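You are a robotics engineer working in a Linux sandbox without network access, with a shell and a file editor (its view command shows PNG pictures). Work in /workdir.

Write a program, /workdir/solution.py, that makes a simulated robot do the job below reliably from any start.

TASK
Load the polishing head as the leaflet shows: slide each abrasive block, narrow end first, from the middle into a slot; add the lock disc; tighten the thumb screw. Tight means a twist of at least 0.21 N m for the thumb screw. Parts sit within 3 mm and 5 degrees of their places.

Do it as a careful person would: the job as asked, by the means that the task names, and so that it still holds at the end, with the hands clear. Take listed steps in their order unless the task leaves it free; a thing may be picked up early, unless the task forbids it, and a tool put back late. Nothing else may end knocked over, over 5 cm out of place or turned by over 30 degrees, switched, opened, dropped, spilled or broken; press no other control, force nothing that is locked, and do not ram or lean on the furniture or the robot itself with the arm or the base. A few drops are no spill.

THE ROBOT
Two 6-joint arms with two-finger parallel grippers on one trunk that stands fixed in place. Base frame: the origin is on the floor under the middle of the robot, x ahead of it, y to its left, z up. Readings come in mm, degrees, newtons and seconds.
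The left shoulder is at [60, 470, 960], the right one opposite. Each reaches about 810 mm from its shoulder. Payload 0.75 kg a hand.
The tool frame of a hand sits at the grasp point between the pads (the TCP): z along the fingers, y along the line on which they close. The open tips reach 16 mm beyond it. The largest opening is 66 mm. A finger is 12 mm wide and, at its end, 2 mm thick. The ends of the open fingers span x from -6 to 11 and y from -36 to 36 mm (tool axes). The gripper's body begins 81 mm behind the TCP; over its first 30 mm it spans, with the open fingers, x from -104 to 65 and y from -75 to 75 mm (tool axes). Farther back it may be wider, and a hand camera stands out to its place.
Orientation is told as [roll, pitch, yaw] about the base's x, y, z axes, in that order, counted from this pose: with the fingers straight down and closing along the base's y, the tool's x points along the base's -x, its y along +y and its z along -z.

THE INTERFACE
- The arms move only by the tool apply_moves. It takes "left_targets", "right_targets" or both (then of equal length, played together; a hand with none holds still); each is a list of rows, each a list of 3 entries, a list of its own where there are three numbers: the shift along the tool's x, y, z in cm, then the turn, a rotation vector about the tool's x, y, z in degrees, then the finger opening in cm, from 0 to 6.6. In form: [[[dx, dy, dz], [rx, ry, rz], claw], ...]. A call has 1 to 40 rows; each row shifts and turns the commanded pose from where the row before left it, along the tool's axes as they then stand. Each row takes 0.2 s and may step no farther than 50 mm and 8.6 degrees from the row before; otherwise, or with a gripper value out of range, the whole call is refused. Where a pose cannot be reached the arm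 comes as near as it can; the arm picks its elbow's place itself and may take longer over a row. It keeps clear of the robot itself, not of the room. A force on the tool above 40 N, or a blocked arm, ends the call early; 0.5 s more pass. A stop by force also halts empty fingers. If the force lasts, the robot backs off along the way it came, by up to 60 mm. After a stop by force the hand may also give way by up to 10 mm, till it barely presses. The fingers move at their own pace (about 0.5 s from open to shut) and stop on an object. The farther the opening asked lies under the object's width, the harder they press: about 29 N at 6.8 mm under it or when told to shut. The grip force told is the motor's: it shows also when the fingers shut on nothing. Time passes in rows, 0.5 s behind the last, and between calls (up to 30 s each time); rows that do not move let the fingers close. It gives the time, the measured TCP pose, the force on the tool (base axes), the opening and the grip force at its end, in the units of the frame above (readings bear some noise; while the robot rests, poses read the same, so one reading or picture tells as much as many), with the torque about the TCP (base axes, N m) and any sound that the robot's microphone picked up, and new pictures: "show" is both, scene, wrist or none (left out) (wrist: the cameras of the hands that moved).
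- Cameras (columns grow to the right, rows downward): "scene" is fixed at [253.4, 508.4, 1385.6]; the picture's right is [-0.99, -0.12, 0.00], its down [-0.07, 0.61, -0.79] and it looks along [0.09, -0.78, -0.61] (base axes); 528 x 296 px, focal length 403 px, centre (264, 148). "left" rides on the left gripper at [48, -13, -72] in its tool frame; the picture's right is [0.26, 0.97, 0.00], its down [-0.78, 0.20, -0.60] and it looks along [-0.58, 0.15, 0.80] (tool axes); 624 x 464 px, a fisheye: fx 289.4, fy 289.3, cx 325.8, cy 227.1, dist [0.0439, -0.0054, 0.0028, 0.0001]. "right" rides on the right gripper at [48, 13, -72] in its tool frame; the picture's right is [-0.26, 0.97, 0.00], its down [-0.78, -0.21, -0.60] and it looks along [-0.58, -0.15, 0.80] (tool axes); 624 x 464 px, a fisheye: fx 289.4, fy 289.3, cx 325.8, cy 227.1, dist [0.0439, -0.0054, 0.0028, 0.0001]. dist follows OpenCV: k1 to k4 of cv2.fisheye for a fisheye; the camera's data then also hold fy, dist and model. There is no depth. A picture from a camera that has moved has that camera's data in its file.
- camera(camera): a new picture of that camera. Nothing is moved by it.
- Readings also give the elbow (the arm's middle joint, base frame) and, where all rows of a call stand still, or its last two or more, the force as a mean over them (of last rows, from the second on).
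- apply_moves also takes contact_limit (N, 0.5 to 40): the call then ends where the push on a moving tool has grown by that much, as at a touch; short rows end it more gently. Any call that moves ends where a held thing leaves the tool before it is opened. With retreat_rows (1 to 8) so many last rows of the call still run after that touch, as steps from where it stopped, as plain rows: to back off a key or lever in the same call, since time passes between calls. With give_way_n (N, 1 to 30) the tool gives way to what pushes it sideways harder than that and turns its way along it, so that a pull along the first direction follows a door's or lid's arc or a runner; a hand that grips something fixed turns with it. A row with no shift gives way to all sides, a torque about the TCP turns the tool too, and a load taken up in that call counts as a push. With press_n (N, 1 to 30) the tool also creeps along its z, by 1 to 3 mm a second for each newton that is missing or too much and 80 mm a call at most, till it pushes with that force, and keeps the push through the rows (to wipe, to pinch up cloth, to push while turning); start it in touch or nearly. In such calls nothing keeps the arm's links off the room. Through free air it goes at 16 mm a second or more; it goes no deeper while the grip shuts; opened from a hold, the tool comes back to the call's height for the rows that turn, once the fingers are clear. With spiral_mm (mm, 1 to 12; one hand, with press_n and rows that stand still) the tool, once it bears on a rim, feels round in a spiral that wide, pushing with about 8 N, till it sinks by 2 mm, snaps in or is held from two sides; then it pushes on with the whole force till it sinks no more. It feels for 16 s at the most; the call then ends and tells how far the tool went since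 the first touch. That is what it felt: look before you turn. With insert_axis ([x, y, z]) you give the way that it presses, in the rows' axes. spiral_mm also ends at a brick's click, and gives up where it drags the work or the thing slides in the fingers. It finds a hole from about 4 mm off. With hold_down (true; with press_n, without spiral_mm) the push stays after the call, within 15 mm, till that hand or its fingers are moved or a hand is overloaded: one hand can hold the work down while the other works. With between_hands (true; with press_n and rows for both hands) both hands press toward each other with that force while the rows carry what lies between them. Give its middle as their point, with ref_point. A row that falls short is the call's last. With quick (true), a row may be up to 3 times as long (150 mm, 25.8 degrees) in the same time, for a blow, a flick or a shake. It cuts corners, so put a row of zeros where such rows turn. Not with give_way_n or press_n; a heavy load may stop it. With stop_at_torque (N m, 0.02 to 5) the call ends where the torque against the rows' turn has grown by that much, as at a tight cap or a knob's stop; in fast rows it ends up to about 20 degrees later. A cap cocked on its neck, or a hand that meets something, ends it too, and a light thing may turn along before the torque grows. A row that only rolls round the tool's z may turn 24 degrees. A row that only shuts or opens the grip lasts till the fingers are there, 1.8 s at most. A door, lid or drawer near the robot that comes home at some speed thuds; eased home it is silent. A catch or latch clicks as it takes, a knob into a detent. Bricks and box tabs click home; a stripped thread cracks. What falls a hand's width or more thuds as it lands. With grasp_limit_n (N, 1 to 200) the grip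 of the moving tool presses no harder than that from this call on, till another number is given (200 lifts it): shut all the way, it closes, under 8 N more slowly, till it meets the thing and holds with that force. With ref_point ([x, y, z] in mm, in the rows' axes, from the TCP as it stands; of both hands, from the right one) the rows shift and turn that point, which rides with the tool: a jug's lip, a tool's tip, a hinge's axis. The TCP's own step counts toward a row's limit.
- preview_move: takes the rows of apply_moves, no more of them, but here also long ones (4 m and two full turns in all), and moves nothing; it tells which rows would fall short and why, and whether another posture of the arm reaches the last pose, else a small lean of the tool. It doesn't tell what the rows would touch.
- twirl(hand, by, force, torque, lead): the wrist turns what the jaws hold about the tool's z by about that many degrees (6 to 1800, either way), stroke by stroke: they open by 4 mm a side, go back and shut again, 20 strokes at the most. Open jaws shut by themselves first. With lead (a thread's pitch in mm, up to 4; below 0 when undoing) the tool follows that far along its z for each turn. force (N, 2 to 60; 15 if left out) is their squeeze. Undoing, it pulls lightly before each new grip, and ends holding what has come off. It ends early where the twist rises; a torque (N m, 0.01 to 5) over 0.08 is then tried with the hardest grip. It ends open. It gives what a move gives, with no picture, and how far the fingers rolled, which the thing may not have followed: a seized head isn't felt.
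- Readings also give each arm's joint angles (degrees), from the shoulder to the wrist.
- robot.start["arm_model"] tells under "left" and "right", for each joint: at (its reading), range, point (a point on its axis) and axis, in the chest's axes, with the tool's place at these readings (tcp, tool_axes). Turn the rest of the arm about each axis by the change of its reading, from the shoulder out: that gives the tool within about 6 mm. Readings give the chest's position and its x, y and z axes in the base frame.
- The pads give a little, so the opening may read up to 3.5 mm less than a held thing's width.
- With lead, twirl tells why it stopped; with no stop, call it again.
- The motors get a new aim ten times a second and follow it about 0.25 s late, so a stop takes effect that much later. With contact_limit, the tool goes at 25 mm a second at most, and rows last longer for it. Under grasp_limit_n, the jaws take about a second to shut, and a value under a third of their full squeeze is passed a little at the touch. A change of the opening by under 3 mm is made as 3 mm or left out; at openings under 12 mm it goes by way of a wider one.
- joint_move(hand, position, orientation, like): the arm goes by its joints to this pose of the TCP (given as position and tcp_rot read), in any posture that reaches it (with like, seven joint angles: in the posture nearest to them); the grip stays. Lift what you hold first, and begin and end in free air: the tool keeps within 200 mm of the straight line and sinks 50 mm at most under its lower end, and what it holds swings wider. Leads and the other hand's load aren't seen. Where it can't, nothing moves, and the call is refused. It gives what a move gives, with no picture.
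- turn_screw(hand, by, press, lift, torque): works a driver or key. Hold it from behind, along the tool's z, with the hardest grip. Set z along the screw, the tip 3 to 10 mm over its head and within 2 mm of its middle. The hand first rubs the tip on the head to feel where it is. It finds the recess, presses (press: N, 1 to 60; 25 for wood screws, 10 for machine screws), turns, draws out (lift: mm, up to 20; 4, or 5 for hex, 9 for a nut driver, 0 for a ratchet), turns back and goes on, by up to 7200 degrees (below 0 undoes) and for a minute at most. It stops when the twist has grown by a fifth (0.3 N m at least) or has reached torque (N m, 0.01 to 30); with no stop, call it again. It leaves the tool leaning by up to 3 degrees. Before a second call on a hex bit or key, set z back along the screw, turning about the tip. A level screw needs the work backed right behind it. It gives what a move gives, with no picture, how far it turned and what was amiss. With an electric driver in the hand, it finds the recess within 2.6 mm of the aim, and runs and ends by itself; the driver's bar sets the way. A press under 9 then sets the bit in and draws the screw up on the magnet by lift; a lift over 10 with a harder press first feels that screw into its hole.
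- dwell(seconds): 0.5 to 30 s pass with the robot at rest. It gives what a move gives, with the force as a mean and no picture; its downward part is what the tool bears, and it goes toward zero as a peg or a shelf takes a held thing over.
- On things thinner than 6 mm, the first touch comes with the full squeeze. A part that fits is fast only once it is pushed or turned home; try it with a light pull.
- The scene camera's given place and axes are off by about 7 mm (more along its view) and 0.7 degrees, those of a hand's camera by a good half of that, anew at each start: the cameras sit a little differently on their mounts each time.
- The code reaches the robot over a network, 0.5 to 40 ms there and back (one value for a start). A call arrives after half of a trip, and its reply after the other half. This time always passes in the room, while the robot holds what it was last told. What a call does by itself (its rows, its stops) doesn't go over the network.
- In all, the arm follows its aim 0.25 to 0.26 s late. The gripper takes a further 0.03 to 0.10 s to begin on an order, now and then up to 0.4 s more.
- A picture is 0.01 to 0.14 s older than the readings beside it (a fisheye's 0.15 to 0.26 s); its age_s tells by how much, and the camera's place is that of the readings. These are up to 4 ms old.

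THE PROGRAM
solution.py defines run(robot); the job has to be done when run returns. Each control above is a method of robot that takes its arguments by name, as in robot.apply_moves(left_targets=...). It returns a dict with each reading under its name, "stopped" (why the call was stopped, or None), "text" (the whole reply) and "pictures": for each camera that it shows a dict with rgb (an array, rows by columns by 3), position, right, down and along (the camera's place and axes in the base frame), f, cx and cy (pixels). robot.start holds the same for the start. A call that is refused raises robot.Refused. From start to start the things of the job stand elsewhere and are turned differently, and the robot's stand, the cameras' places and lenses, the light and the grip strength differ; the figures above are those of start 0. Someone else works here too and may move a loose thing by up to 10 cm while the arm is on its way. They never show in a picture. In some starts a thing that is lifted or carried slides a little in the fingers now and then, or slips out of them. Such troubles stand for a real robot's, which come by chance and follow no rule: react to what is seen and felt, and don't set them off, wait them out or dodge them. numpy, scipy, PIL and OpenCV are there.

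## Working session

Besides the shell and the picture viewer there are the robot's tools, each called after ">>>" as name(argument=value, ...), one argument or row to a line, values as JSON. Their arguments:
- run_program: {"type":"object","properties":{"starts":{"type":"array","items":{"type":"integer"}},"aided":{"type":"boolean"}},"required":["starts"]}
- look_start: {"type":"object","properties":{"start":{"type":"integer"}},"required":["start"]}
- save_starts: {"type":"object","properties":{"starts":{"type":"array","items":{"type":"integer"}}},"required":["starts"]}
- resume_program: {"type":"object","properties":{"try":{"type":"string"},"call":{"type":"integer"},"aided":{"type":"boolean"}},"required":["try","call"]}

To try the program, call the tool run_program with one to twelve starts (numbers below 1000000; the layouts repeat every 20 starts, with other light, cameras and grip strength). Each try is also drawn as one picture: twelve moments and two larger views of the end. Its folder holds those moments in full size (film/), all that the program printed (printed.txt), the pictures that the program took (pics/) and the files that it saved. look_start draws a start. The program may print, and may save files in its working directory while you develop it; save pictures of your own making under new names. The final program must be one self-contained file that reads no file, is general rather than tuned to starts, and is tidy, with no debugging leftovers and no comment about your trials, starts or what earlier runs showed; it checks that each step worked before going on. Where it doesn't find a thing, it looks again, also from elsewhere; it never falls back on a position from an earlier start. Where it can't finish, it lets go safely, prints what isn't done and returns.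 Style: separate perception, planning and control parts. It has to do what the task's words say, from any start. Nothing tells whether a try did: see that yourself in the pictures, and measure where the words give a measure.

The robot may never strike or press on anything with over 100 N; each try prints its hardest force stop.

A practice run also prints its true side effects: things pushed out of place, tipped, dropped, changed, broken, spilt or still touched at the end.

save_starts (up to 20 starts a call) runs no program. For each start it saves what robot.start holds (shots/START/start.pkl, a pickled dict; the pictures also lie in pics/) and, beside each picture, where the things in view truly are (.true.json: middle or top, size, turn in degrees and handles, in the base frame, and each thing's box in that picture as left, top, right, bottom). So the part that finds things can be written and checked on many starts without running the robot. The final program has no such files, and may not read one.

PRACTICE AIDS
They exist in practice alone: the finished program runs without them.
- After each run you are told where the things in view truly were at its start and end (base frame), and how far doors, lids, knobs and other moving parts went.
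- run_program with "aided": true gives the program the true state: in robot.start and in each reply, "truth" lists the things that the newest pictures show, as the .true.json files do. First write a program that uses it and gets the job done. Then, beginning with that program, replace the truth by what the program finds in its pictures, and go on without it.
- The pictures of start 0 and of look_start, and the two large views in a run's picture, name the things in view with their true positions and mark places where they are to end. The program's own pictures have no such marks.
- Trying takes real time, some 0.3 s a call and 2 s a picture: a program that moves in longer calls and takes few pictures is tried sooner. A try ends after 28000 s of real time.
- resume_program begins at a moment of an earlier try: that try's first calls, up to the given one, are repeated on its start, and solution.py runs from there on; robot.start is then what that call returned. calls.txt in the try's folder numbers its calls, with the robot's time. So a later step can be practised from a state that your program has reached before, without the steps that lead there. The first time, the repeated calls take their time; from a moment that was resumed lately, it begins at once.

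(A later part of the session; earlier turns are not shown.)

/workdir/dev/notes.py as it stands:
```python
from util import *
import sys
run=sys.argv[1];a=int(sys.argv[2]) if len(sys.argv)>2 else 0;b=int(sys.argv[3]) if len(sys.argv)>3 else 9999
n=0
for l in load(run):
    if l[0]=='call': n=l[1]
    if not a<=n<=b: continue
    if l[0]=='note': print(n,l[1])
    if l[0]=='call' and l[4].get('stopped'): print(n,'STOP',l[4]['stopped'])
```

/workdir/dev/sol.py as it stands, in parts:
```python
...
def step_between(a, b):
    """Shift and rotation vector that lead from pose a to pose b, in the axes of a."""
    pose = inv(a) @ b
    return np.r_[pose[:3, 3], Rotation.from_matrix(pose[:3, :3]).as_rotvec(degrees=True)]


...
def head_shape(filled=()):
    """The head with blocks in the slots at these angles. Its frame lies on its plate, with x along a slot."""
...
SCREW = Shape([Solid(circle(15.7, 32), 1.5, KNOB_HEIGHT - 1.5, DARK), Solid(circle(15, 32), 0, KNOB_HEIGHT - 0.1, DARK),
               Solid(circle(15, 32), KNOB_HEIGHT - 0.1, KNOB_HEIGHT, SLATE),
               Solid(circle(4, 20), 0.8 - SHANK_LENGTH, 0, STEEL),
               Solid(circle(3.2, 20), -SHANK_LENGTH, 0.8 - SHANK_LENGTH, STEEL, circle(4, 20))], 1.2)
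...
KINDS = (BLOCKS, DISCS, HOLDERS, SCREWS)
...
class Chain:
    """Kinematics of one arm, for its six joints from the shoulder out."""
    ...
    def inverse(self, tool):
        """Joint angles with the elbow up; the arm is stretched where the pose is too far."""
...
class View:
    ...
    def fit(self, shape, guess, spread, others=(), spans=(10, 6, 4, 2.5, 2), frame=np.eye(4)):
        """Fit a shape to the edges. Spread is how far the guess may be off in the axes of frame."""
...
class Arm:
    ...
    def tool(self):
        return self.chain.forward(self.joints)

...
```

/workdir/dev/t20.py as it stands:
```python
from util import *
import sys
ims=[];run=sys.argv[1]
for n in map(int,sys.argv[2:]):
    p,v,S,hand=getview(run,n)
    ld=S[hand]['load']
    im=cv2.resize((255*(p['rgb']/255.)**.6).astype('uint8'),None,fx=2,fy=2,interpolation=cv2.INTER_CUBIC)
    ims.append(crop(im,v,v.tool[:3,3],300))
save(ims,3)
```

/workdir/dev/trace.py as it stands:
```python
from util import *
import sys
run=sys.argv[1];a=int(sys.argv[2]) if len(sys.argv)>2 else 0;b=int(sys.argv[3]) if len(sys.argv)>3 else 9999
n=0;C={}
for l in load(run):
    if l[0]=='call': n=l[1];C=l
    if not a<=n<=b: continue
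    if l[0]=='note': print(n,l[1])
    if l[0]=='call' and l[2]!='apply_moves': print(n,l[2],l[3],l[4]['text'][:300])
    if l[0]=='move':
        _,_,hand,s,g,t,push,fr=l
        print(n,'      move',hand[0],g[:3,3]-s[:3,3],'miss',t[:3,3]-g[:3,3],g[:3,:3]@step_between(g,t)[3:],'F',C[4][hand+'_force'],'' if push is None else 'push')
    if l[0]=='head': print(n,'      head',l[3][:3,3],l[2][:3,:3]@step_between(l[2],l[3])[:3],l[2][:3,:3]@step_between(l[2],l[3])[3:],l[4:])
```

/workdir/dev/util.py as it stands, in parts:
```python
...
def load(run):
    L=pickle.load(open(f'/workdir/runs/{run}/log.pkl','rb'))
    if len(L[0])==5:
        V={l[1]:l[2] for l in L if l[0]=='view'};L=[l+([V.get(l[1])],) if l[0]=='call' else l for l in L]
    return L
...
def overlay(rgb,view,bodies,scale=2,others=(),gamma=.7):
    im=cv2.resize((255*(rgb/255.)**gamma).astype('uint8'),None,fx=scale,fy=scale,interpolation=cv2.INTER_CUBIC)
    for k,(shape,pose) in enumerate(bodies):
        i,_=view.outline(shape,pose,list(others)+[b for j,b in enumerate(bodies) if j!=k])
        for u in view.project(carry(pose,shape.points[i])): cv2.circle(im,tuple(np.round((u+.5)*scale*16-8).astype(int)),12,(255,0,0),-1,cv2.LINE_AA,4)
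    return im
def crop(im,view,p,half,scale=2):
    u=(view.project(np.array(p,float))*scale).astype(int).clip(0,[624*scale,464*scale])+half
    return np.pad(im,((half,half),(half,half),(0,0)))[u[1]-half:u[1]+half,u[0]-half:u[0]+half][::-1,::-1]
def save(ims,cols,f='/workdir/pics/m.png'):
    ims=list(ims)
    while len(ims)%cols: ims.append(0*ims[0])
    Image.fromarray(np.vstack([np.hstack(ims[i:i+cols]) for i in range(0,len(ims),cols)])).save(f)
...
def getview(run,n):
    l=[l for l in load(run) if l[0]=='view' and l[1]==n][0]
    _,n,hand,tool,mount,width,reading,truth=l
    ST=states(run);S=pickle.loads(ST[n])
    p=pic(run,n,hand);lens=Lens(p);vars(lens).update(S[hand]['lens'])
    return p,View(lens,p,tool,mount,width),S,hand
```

```bash
cd /workdir/dev; export OMP_NUM_THREADS=1; python notes.py 028_start17 190 262 | cut -c1-150; python - <<'E'
from util import *
L=load('028_start17');shown=0
for i,l in enumerate(L):
    if l[0]=='call' and (96<=l[1]<=121 or 248<=l[1]<=259):
        r=l[4]; m=next((k for k in L[i+1:i+3] if k[0]=='move' and k[1]==l[1]),None)
        line=[x for x in r['text'].splitlines() if 'short' in x]
        print(l[1],'S' if line else ' ',r['right_joint angles'], m and Chain('right').inverse(m[4]), m and m[5][:3,3]-m[4][:3,3], m and m[7]['centre'])
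E
```

```text
191   seen True [ 0.12 -0.19  0.2   0.06  0.12 -0.02] 0.67
201   shut 0.0 [ -33.56  -63.61  -22.09   -4.91    6.38 -102.66]
201 !! the fingers did not shut on the abrasive block
205 take right abrasive block [265.62 -35.   721.3 ] -60 lead 0.67 spin 180 lean 16 False
210   seen False [ 0. -0.  0.  0.  0.  0.] 0.67
210 take right abrasive block [265.62 -35.   721.3 ] -60 lead 0.67 spin 0 lean 0 False
216   seen False [ 0. -0.  0.  0.  0.  0.] 0.67
216 take right abrasive block [265.62 -35.   721.3 ] -60 lead 0.67 spin 0 lean 16 False
222   seen False [ 0. -0.  0.  0.  0.  0.] 0.67
222 take right abrasive block [265.62 -35.   721.3 ] -60 lead 0.67 spin 0 lean 8 False
228   seen False [ 0. -0.  0.  0.  0.  0.] 0.67
228 take right abrasive block [265.62 -35.   721.3 ] -60 lead 0.67 spin 0 lean 8 False
234   seen False [ 0. -0.  0.  0.  0.  0.] 0.67
234 take right abrasive block [265.62 -35.   721.3 ] -60 lead 0.67 spin 180 lean 8 False
239   seen False [ 0. -0.  0.  0.  0.  0.] 0.67
239 take right abrasive block [265.62 -35.   721.3 ] -60 lead 0.67 spin 0 lean 16 False
245   seen False [ 0. -0.  0.  0.  0.  0.] 0.67
245 take right abrasive block [258.13  41.24 720.84] 32 lead 0.84 spin -90 lean 0 False
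251   seen True [  5.01 -10.47   2.64   0.39   0.44 -13.25] 0.08
251 take right abrasive block [267.89  34.98 723.54] 19 lead 0.08 spin -90 lean 0 False
257   seen True [-12.76   2.73  -2.95   0.04  -0.39  -3.1 ] 0.23
96   [49.7, 47.9, 0.0, 55.0, 0.6, 74.8, -133.9] [  48.72   47.29   55.16    1.93   74.74 -131.91] [-0.57 -0.76 -3.82] [-0.15 -1.12 -0.45 -0.02 -0.16  0.04]
97   [65.8, 17.6, 0.0, 107.5, -8.8, 59.3, -52.5] [ 64.8   17.92 107.63  -7.31  59.55 -50.33] [1.12 1.94 3.39] [-0.17 -0.73 -0.49  0.05  0.    0.06]
98 S [65.8, 24.4, 0.0, 109.7, -9.4, 51.3, -51.0] [ 64.8   25.23 109.98  -8.24  49.98 -48.74] [-0.19  0.1   7.83] [-0.15 -0.19 -0.42  0.01 -0.49  0.13]
99   [65.8, 24.4, 0.0, 109.8, -9.4, 50.9, -51.0] None None None
100   [65.8, 24.4, 0.0, 109.9, -9.4, 50.9, -51.0] None None None
101 S [65.8, 29.4, 0.0, 110.2, -10.4, 45.8, -49.0] [ 64.84  31.59 110.07  -9.3   43.82 -46.57] [ 0.51 -0.31 15.31] [-0.11  0.78 -0.63 -0.   -1.02  0.24]
102 S [65.8, 29.4, 0.0, 110.7, -10.4, 46.0, -49.0] [ 64.8   31.48 110.27  -9.24  43.59 -46.64] [-1.64 -4.47 13.67] [-0.09  1.42 -0.99 -0.02 -1.55  0.33]
103 S [65.8, 29.6, 0.0, 110.6, -10.3, 46.3, -49.0] [ 64.8   31.57 110.12  -9.2   43.77 -46.68] [-2.06 -5.54 13.06] [-0.09  1.96 -1.2  -0.05 -2.03  0.39]
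104 S [65.8, 29.7, 0.0, 110.5, -10.2, 46.4, -49.1] [ 64.78  31.57 110.12  -9.15  43.78 -46.73] [-2.41 -5.68 12.13] [-0.08  2.4  -1.37 -0.09 -2.47  0.47]
105   [65.8, 29.7, 0.0, 110.5, -10.3, 46.4, -49.1] [ 64.76  31.56 110.11  -9.11  43.78 -46.79] [-2.11 -5.84 12.22] [-0.07  2.81 -1.51 -0.11 -2.88  0.53]
106 S [65.8, 29.8, 0.0, 110.5, -10.3, 46.8, -49.1] [ 64.76  31.56 110.11  -9.1   43.79 -46.79] [-2.68 -7.   12.53] [-0.06  3.21 -1.65 -0.12 -3.31  0.57]
107 S [65.8, 29.8, 0.0, 110.5, -10.5, 46.6, -49.1] [ 64.79  31.56 110.11  -9.16  43.79 -46.72] [-1.88 -6.5  12.4 ] [-0.06  3.59 -1.77 -0.11 -3.69  0.62]
108   [65.8, 29.8, 0.0, 110.6, -10.3, 46.6, -49.3] [ 64.79  31.59 110.05  -9.12  43.88 -46.75] [-2.61 -7.35 11.69] [-0.05  3.97 -1.9  -0.15 -4.06  0.69]
109 S [65.8, 29.8, 0.0, 110.6, -10.3, 47.0, -49.2] [ 64.75  31.56 110.1   -9.08  43.79 -46.81] [-3.39 -8.83 12.13] [-0.05  4.36 -2.03 -0.16 -4.49  0.73]
110   [65.8, 29.8, 0.0, 110.6, -10.3, 47.0, -49.2] None None None
111   [65.8, 29.8, 0.0, 111.0, -10.2, 47.1, -48.5] [ 64.8   31.24 110.6   -9.01  43.65 -44.84] [ -3.34 -10.33  10.49] [-0.03  4.7  -2.16 -0.14 -4.94  0.98]
112   [65.8, 29.7, 0.0, 111.0, -10.3, 47.1, -48.1] [ 64.72  31.21 110.61  -8.79  43.68 -45.08] [ -2.95 -10.08  10.64] [-0.03  5.05 -2.27 -0.11 -5.38  1.13]
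113 S [65.7, 29.7, 0.0, 111.0, -10.2, 47.5, -48.0] [ 64.73  31.2  110.62  -8.82  43.65 -45.05] [ -3.39 -11.33  11.09] [-0.02  5.4  -2.38 -0.08 -5.88  1.26]
114   [65.7, 29.7, 0.0, 111.0, -10.1, 47.3, -48.0] [ 64.68  31.19 110.62  -8.7   43.65 -45.19] [ -3.59 -10.46  10.71] [-0.01  5.74 -2.49 -0.06 -6.34  1.38]
115   [65.7, 29.7, 0.0, 111.0, -10.2, 47.8, -48.0] [ 64.7   31.23 110.54  -8.67  43.77 -45.2 ] [ -3.72 -12.27  10.95] [-0.01  6.09 -2.61  0.01 -6.84  1.49]
116   [65.6, 29.7, 0.0, 111.0, -10.0, 48.1, -48.4] [ 64.71  31.17 110.66  -8.8   43.6  -45.08] [ -4.09 -13.76  11.14] [-0.    6.44 -2.72  0.05 -7.42  1.67]
117   [65.6, 29.7, 0.0, 111.0, -10.1, 47.9, -48.2] [ 64.62  31.17 110.61  -8.56  43.67 -45.34] [ -3.02 -12.72  10.82] [-0.    6.78 -2.82  0.11 -7.94  1.79]
118 S [65.6, 29.7, 0.0, 111.0, -10.2, 48.4, -48.1] [ 64.72  31.19 110.6   -8.76  43.7  -45.1 ] [ -3.5  -14.81  11.42] [ 0.15  7.14 -2.93  0.14 -8.54  1.94]
119 S [65.6, 29.7, 0.0, 111.0, -10.2, 49.8, -48.1] [ 64.74  31.18 110.6   -8.78  43.72 -45.08] [ -5.39 -19.97  12.13] [ 0.26  7.53 -3.07  0.17 -9.39  2.09]
120   [65.6, 29.7, 0.0, 111.0, -10.2, 49.7, -48.3] None None None
121   [65.7, 20.0, 0.0, 99.3, -9.3, 75.3, -52.5] [ 64.54  16.16 107.62  -7.34  66.42 -48.97] [ 8.31 11.36 14.62] [ -0.07   3.65   3.1    0.63 -14.16   3.01]
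248 S [73.2, 47.0, 0.0, 74.4, -9.5, 54.0, -149.9] [ 68.66  48.51  61.7   -0.31  69.72 126.95] [ -8.72  -7.3  -42.09] [-86.82 -13.75  91.52 159.11 -26.39 317.23]
249 S [72.7, 47.0, 0.0, 72.6, -9.6, 53.2, -148.2] [ 68.66  49.64  62.16  -0.31  68.14 126.96] [  0.64   3.91 -20.41] [-88.06 -12.61  89.87 161.3  -23.81 316.93]
250   [73.1, 47.0, 0.0, 72.6, -9.0, 53.6, -148.5] None None None
251   [73.1, 47.0, 0.0, 72.6, -8.9, 53.6, -148.5] None None None
252   [71.9, 44.9, 0.0, 76.2, -16.8, 53.0, -155.7] [  72.05   43.59   71.92   -7.21   57.69 -147.08] [ 28.9  -21.49 -26.99] [-86.17 -13.09  88.8  164.85 -22.64 319.  ]
253 S [72.6, 44.0, 0.0, 77.8, -11.0, 52.9, -151.3] None None None
254   [72.6, 44.0, 0.0, 77.8, -10.6, 52.7, -151.3] [ 67.26  47.96  62.78   0.31  69.26 138.59] [-12.29  -9.91 -29.73] [-89.03 -11.04  84.59 169.25 -17.88 319.56]
255 S [73.2, 44.6, 0.0, 74.6, -10.3, 52.3, -149.3] [ 67.26  48.85  63.15   0.32  68.   138.58] [-12.29  11.37  -8.78] [-91.71  -9.13  81.56 172.84 -13.63 319.37]
256   [73.2, 44.6, 0.0, 74.6, -10.2, 52.3, -149.3] None None None
257   [73.2, 44.6, 0.0, 74.6, -10.2, 52.3, -149.3] None None None
258   [72.3, 48.4, 0.0, 70.0, -10.7, 48.9, -146.9] [ 68.62  52.08  66.85   0.02  60.79 143.15] [17.67 36.   28.47] [-93.22  -7.51  80.66 176.1  -10.51 319.21]
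259 S [72.5, 46.2, 0.0, 69.3, -24.8, 44.3, -174.8] [ 66.05  46.65  76.76  10.06  48.94 134.37] [58.56 53.06 60.01] [-98.13  -6.96  84.68 190.64  -7.18 285.21]
```

```bash
cd /workdir/dev; export OMP_NUM_THREADS=1; cat > slips.py <<'E'
from util import *
import sys
for run in sys.argv[1:]:
    L=load(run);last=None;calls={l[1]:l for l in L if l[0]=='call'}
    for i,l in enumerate(L):
        if l[0]=='note' and l[1].startswith('take'): last=l[1]
        if l[0]=='call' and 'left the tool' in (l[4].get('stopped') or ''):
            h='right' if 'right' in l[4]['stopped'] else 'left'; r=l[4];p=calls[l[1]-1][4]
            m=next((k for k in L[i+1:i+4] if k[0]=='move'),None)
            print(run,l[1],l[4]['stopped'][:17],last[:90]); print('      from',p[h+'_position'],'to',r[h+'_position'],'goal dz %.0f'%(m[4][2,3]-m[3][2,3]) if m else '','dt %.1f'%(r['time_s']-p['time_s']),'w',r[h+'_gripper_width'],[x for x in r['text'].splitlines() if 'sound' in x or 'thud' in x])
E
python slips.py 028_start{14,3,7,13} 011_start8; python notes.py 028_start13 30 60| cut -c1-150;  python t20.py 028_start13 39 47
```

```text
028_start14 261 stopped in row 5  take left abrasive block [374.12 140.73 716.83] -78 lead 0.35 spin 0 lean 0 [354.91  -5.96
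      from [366.7, 164.1, 751.7] to [364.9, 165.4, 779.2] goal dz 30 dt 2.3 w 0.0 []
028_start3 41 stopped in row 9  take right abrasive block [ 391.65 -359.65  716.55] -19 lead 0.16 spin 0 lean 0 False
      from [390.5, -362.7, 750.6] to [389.4, -361.9, 822.7] goal dz 74 dt 2.6 w 0.0 []
028_start7 123 stopped in row 7  take right abrasive block [370.95 -18.62 718.77] 47 lead 0.3 spin 0 lean 0 False
      from [372.7, -13.9, 752.3] to [372.4, -14.3, 822.9] goal dz 74 dt 2.3 w 0.0 []
028_start7 309 stopped in row 7  take right abrasive block [373.82  -1.46 717.13] -96 lead 0.62 spin 180 lean 0 False
      from [371.8, 5.2, 754.1] to [371.6, 5.7, 831.6] goal dz 117 dt 2.4 w 0.0 []
028_start7 329 stopped in row 7  take right abrasive block [373.34   1.16 718.72] -91 lead 0.05 spin 180 lean 0 False
      from [370.9, 8.5, 754.0] to [370.2, 8.4, 832.2] goal dz 102 dt 2.5 w 0.0 []
028_start13 43 stopped in row 9  take right abrasive block [ 372.1  -295.49  717.  ] 28 lead 0.16 spin 0 lean 0 False
      from [374.0, -285.4, 821.6] to [411.8, -259.6, 825.0] goal dz 6 dt 2.6 w 0.0 []
32 take right abrasive block [ 372.1  -295.49  717.  ] 28 lead 0.16 spin 0 lean 0 False
35   seen True [-3.13  1.53  1.91  0.02 -0.02 -0.16] 0.34
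38   seen True [ 0.26 -0.31  0.21 -0.12  0.09 -0.21] 0.51
41   shut 21.1 [-0.29  0.41 -0.01  0.32 -0.2   0.15]
43 STOP stopped in row 9 (right hand): the held thing left the tool; the commanded pose is now the measured one
43 !! the right arm was stopped: stopped in row 9 (right hand): the held thing left the tool; the commanded pose is now the measured oneTraceback (most recent call last):
  File "/workdir/dev/t20.py", line 5, in <module>
    p,v,S,hand=getview(run,n)
               ~~~~~~~^^^^^^^
  File "/workdir/dev/util.py", line 36, in getview
    l=[l for l in load(run) if l[0]=='view' and l[1]==n][0]
      ~~~~~~~~~~~~~~~~~~~~~~~~~~~~~~~~~~~~~~~~~~~~~~~~~~^^^
IndexError: list index out of range
```

```bash
cd /workdir/dev; export OMP_NUM_THREADS=1; python notes.py 028_start5 395 500 | cut -c1-150 | grep -v held; cat > t29.py <<'E'
from util import *
import sys
KN={k.name:k for k in KINDS}
ims=[]
for a in sys.argv[1:]:
    run,n=a.split(':');n=int(n)
    p,v,S,hand=getview(run,n)
    filled=tuple(S['filled']);B=[(head_shape(filled),S['head'])]+[(KN[k].shape,S['head']@b) for k,b in S['mounted']]+[(KN[k].shape,b) for k,b,_ in S['parts']]
    ld=S[hand]['load']
    if ld: B.append((KN[ld[0]].shape,v.tool@ld[1]))
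    im=overlay(p['rgb'],v,B,scale=3,gamma=.6)
    ims.append(crop(im,v,v.tool[:3,3]+[0,0,-20],300,3))
save(ims,3)
E
```

```text
400 take right thumb screw [346.87 -11.81 746.39] 16 lead 0.0 spin 40 lean 20 False
405   seen True [ 1.07 -0.09  2.25  0.01  0.03 -0.  ] 0.0
409   seen True [-0.04 -0.03 -0.17 -0.05  0.01 -0.  ] 0.0
414   shut 30.0 [-0.47 -0.53 -0.22 -0.09  0.15 -0.18]
418   above [ 0.12  7.77 52.18  1.34 -0.72  0.14]
425   aligned [ 0.14 -0.53 -0.12 -0.73 -0.04 -0.2 ]
427   tip 19.343694343678663
437   aligned [ 0.46  0.03  0.14 -0.75  0.24 -0.24]
439   tip 19.431778567172906
444   aligned [ 0.33  0.81 -0.66 -0.14 -0.01  0.05]
446   tip 19.422442324012657
449   aligned [ 0.04  0.02  0.19  0.   -0.08 -0.01]
451   tip 19.380052201276307
460   aligned [-0.01  0.28  0.27  0.02  0.12 -0.09]
462   tip 19.430743597628457
464   aligned [ 0.23  0.68 -0.09  0.02 -0.15 -0.02]
466   tip 19.36362406514406
468   aligned [ 0.4   0.4   0.24  0.02 -0.15  0.29]
470   tip 18.98160205510954
480   aligned [0.2  0.44 0.98 0.3  0.43 0.18]
482   tip 19.413587291464083
482 !! the screw did not go into the disc's hole
488   above [ 1.63 -0.59 52.84  0.9  -0.11  0.46]
490   aligned [-0.35 -0.48 -0.66 -0.19  0.01  0.1 ]
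492   tip 7.613805863960785
494   down [-1.74  2.1   0.16  0.79 -0.15 -0.08]
498   screw [-1.28 -0.73  0.83 -0.01  0.03  0.17]
```

```bash
cd /workdir/dev; export OMP_NUM_THREADS=1; python t29.py 028_start5:425 028_start5:427 028_start5:490 028_start5:492 028_start12:363 028_start12:367
```

```text
(no output)
```

View /workdir/pics/m.png

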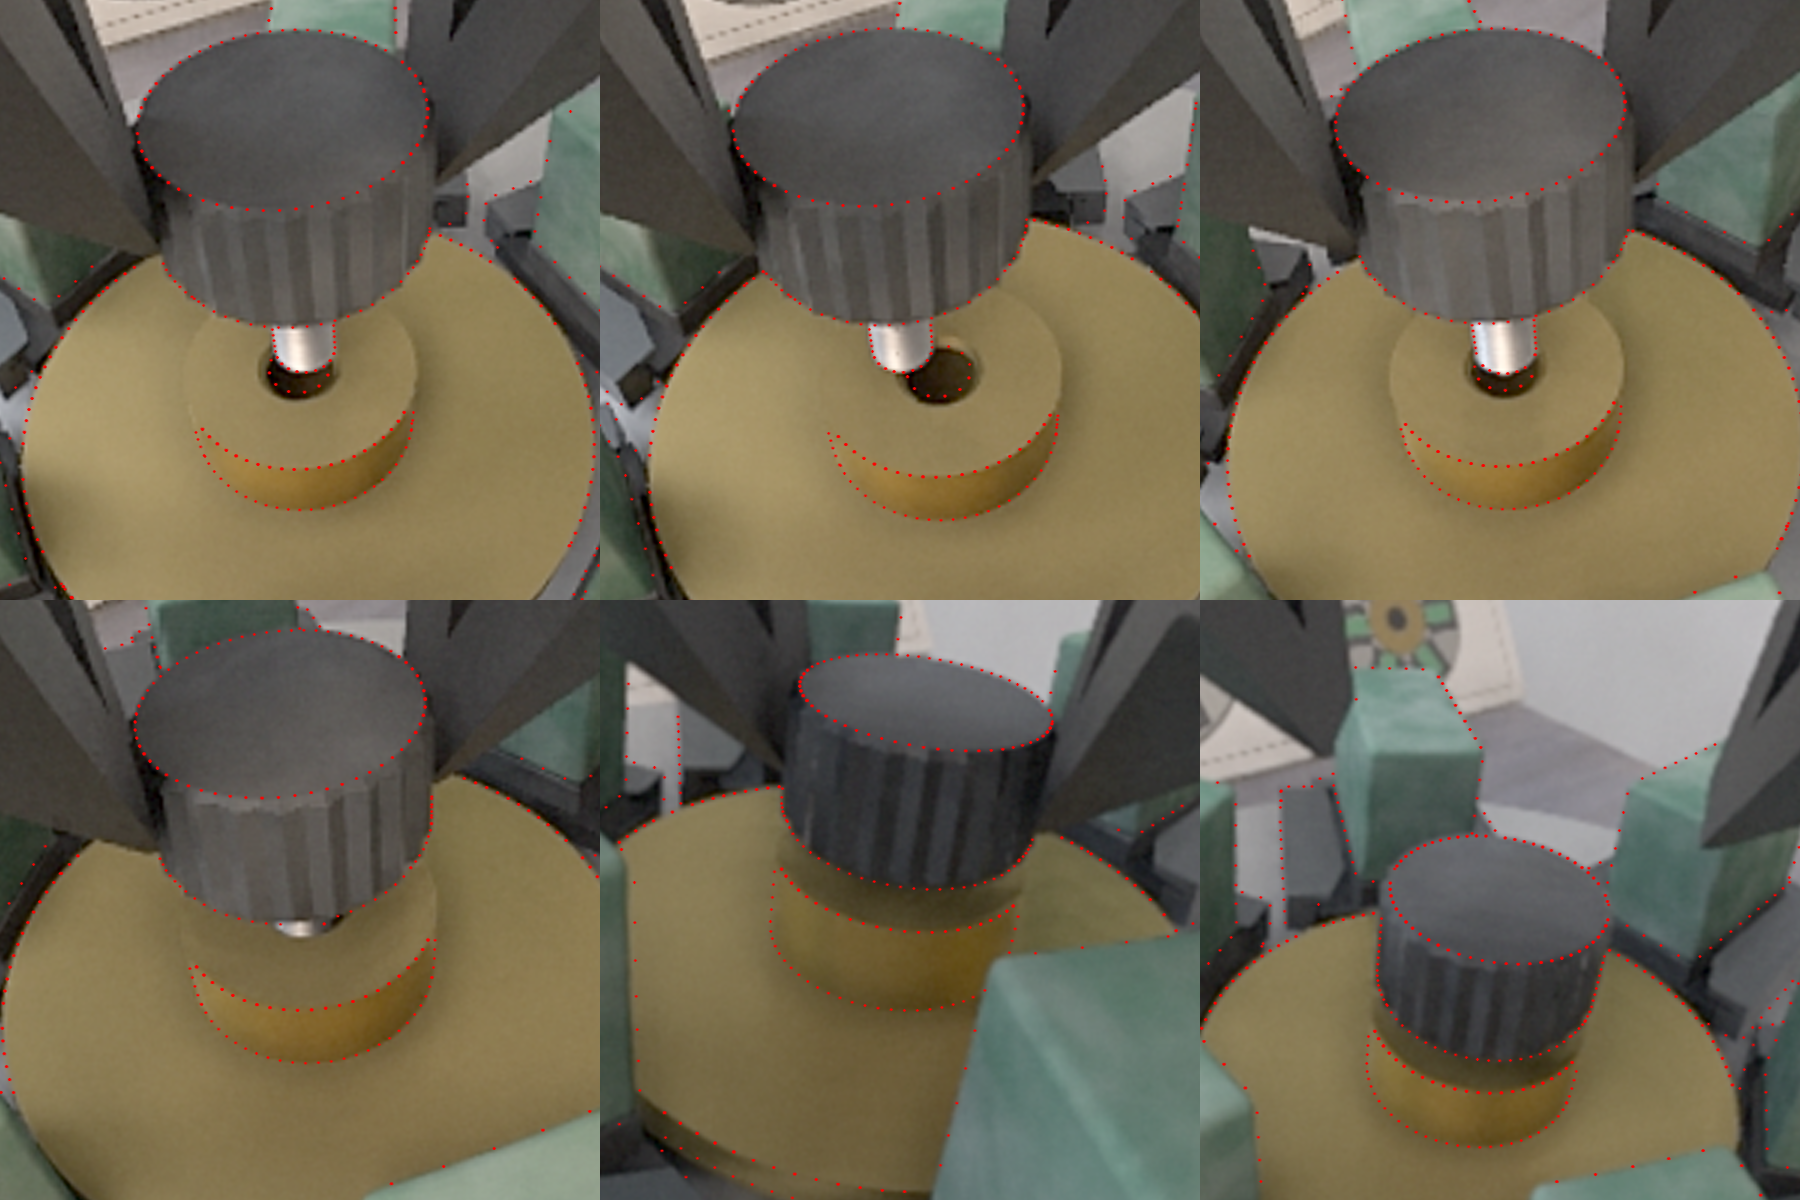

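```bash
cd /workdir/dev; export OMP_NUM_THREADS=1; python trace.py 028_start5 418 452 | grep -v "held\|head" | cut -c1-150; python - <<'E'
from util import *
for l in load('028_start5'):
    if l[0]=='call' and l[1] in (424,425,426,436,438,490,491): r=l[4]; print(l[1],r['right_position'],r['right_tcp_rot'],r['right_joint angles'],r['right_force'])
    if l[0]=='move' and l[1] in (424,426,436,438,489,491): print(l[1],l[7]['centre'],l[7]['half'],Chain('right').inverse(l[4])-Chain('right').inverse(l[3]),'miss',Chain('right').inverse(l[5])-Chain('right').inverse(l[4]))
KN={k.name:k for k in KINDS}
p,v,S,hand=getview('028_start12',367)
B=[(head_shape(tuple(S['filled'])),S['head'])]+[(KN[k].shape,S['head']@b) for k,b in S['mounted']]
g=[b for k,b,_ in S['parts'] if 'thumb' in k][0]
f=v.fit(SCREW,g,(8,8,1.5,.4,.4,.01),B,(8,6,4,3,2));print(f.score,f.count,step_between(g,f.pose))
E
```

```text
418   above [ 0.12  7.77 52.18  1.34 -0.72  0.14]
419       move r [ -5.62  -3.14 -29.18] miss [0.79 1.16 3.39] [ 0.44 -0.45 -0.07] F [2.0, 2.4, 2.6] 
420       move r [-1.   -1.05 -3.27] miss [-0.16  0.08  1.73] [ 0.13 -0.12  0.21] F [1.5, 2.6, 2.8] 
421       move r [ 0.29 -0.23 -1.83] miss [ 0.32 -0.58 -1.58] [-0.05 -0.03  0.05] F [-5.5, -6.5, 0.5] 
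422       move r [-0.29  0.58  1.62] miss [-0.47  0.32 -2.64] [-0.03  0.08  0.35] F [3.5, 3.5, -0.5] 
423       move r [ 0.51 -0.3   2.59] miss [-1.58 -1.39 -1.49] [-0.41  0.38  0.12] F [-8.2, -8.2, -1.0] 
424       move r [1.47 1.49 1.59] miss [-0.21 -0.62 -0.04] [-0.13  0.09  0.02] F [-9.2, -9.0, 0.1] 
425   aligned [ 0.14 -0.53 -0.12 -0.73 -0.04 -0.2 ]
426       move r [  0.26   0.64 -17.87] miss [ 4.54  2.37 14.27] [ 0.39 -1.12  0.19] F [3.5, 2.6, 11.9] push
427   tip 19.343694343678663
428       move r [-4.45 -2.7   3.65] miss [-0.58 -0.87 -4.22] [-0.22  0.36 -0.11] F [0.3, -1.0, -2.6] 
429       move r [0.6  0.84 4.21] miss [-1.13 -0.79 -3.83] [-0.45  0.37  0.01] F [2.7, 1.4, -3.3] 
430       move r [0.95 0.95 3.96] miss [-0.54 -0.38 -3.53] [-0.06  0.31 -0.26] F [5.0, 3.6, -3.3] 
431       move r [0.81 0.31 3.34] miss [-0.81 -0.23 -2.74] [-0.17  0.29  0.  ] F [0.2, 0.1, -4.3] 
432       move r [0.74 0.21 2.82] miss [-0.41 -0.22 -0.9 ] [-0.12  0.16 -0.03] F [-4.4, -2.9, -3.0] 
433       move r [0.44 0.4  0.66] miss [ 0.61  0.56 -0.11] [ 0.07 -0.15  0.16] F [2.0, 0.9, -1.6] 
434       move r [-0.55 -0.66 -0.15] miss [0.77 0.78 0.36] [ 0.2  -0.25  0.05] F [3.5, 2.2, -1.2] 
435       move r [-0.71 -0.87 -0.19] miss [ 1.23 -0.61  0.27] [-0.08 -0.25  0.09] F [2.9, 2.2, -0.3] 
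436       move r [-1.18  0.59 -0.43] miss [ 0.12 -0.3   0.19] [-0.13 -0.03 -0.06] F [-1.2, -1.8, -1.5] 
437   aligned [ 0.46  0.03  0.14 -0.75  0.24 -0.24]
438       move r [ -0.41   0.44 -18.12] miss [ 5.96  3.04 14.37] [ 0.72 -1.23  0.14] F [3.3, 1.9, 10.4] push
439   tip 19.431778567172906
440       move r [-4.4  -4.2   3.53] miss [-0.08  0.71 -1.94] [-0.14  0.11  0.1 ] F [6.3, 6.3, -3.0] 
441       move r [ 0.08 -0.65  1.95] miss [-0.62 -0.55 -1.71] [-0.16  0.32 -0.02] F [5.6, 4.2, -4.7] 
442       move r [0.56 0.6  1.76] miss [-0.14 -0.05 -1.23] [-0.02  0.06  0.03] F [8.1, 6.6, -3.3] 
443       move r [0.2  0.18 1.12] miss [ 0.33 -0.03 -0.79] [ 0.1  -0.05 -0.03] F [2.6, 1.2, -4.0] 
444   aligned [ 0.33  0.81 -0.66 -0.14 -0.01  0.05]
445       move r [ -0.87  -0.18 -17.34] miss [ 4.91  3.12 14.38] [ 0.64 -1.3   0.01] F [2.0, 1.0, 8.9] push
446   tip 19.422442324012657
447       move r [-4.66 -1.65  3.55] miss [ 0.25  1.46 -0.12] [ 0.42 -0.09 -0.01] F [8.8, 5.8, -4.3] 
448       move r [-0.2  -1.47 -0.01] miss [-0.51  0.25  0.35] [-0.06  0.02  0.06] F [1.2, 0.4, -0.8] 
449   aligned [ 0.04  0.02  0.19  0.   -0.08 -0.01]
450       move r [ -0.07   0.14 -18.19] miss [ 4.66  2.69 14.76] [ 0.46 -1.03 -0.06] F [-6.2, -4.3, 9.3] push
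451   tip 19.380052201276307
452       move r [-5.79 -2.22  3.58] miss [2.92 1.07 1.73] [ 0.13 -0.43 -0.07] F [13.3, 10.3, -3.9] 
424 [527.9, -116.7, 831.8] [-2.0, -17.2, -9.7] [42.0, 49.3, 0.0, 57.8, -16.2, 64.6, 57.9] [-9.2, -9.0, 0.1]
424 [-0.32 -0.78 -1.28  0.08  0.13 -0.08] [0.27 0.41 0.08 0.14 0.03 0.35] [-0.    0.   -0.26  0.   -0.21  0.19] miss [-0.02 -0.01  0.01 -0.    0.14 -0.08]
425 [528.0, -116.6, 831.9] [-1.9, -17.2, -9.7] [42.0, 49.3, 0.0, 57.8, -16.2, 64.6, 57.9] [-8.7, -7.3, 1.0]
426 [532.5, -114.0, 828.0] [-0.7, -18.7, -9.7] [42.0, 49.4, 0.0, 58.7, -17.0, 61.7, 58.5] [3.5, 2.6, 11.9]
426 [-0.32 -0.78 -1.28  0.08  0.13 -0.08] [0.27 0.41 0.08 0.14 0.03 0.35] [ 0.01  0.95  1.85 -0.52 -3.44  0.97] miss [ 0.02 -0.85 -0.97 -0.35  0.69 -0.26]
436 [528.7, -116.5, 831.6] [-1.9, -17.9, -9.9] [42.1, 49.1, 0.0, 58.2, -16.9, 64.0, 58.6] [-1.2, -1.8, -1.5]
436 [-0.29 -1.21 -1.2   0.11  0.11 -0.13] [0.28 0.48 0.07 0.13 0.03 0.34] [ 0.   -0.    0.    0.4   0.1  -0.12] miss [ 0.02  0.03 -0.08 -0.13  0.14  0.08]
438 [533.9, -113.5, 827.6] [-0.5, -19.7, -10.0] [42.2, 49.2, 0.0, 59.3, -18.1, 60.8, 59.6] [3.3, 1.9, 10.4]
438 [-0.29 -1.21 -1.2   0.11  0.11 -0.13] [0.28 0.48 0.07 0.13 0.03 0.34] [ 0.14  0.85  2.18 -0.95 -3.6   1.32] miss [-0.09 -0.75 -1.15 -0.19  0.45 -0.31]
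489 [-0.27 -0.87 -1.49  0.04  0.35 -0.08] [0.27 0.53 0.13 0.13 0.02 0.28] [ 0.07  3.71 -1.53  0.28 -1.15  0.93] miss [ 0.01 -0.23  0.48  0.08 -0.34 -0.06]
490 [527.6, -115.0, 832.0] [-2.0, -19.6, -30.3] [43.7, 54.5, 0.0, 48.1, -20.1, 74.7, 79.1] [-4.5, -5.1, 0.9]
491 [529.8, -115.2, 817.3] [-1.8, -19.9, -30.8] [43.6, 55.9, 0.0, 48.4, -20.5, 73.1, 80.3] [2.0, 1.7, 4.8]
491 [-0.27 -0.87 -1.49  0.04  0.35 -0.08] [0.27 0.53 0.13 0.13 0.02 0.28] [-0.02  1.22  1.04 -0.39 -2.25  1.01] miss [-0.06  0.2  -0.87 -0.06  0.65  0.05]
0.3920054146612739 191 [ 0.37  0.47  0.56  0.05 -0.06 -0.  ]
```

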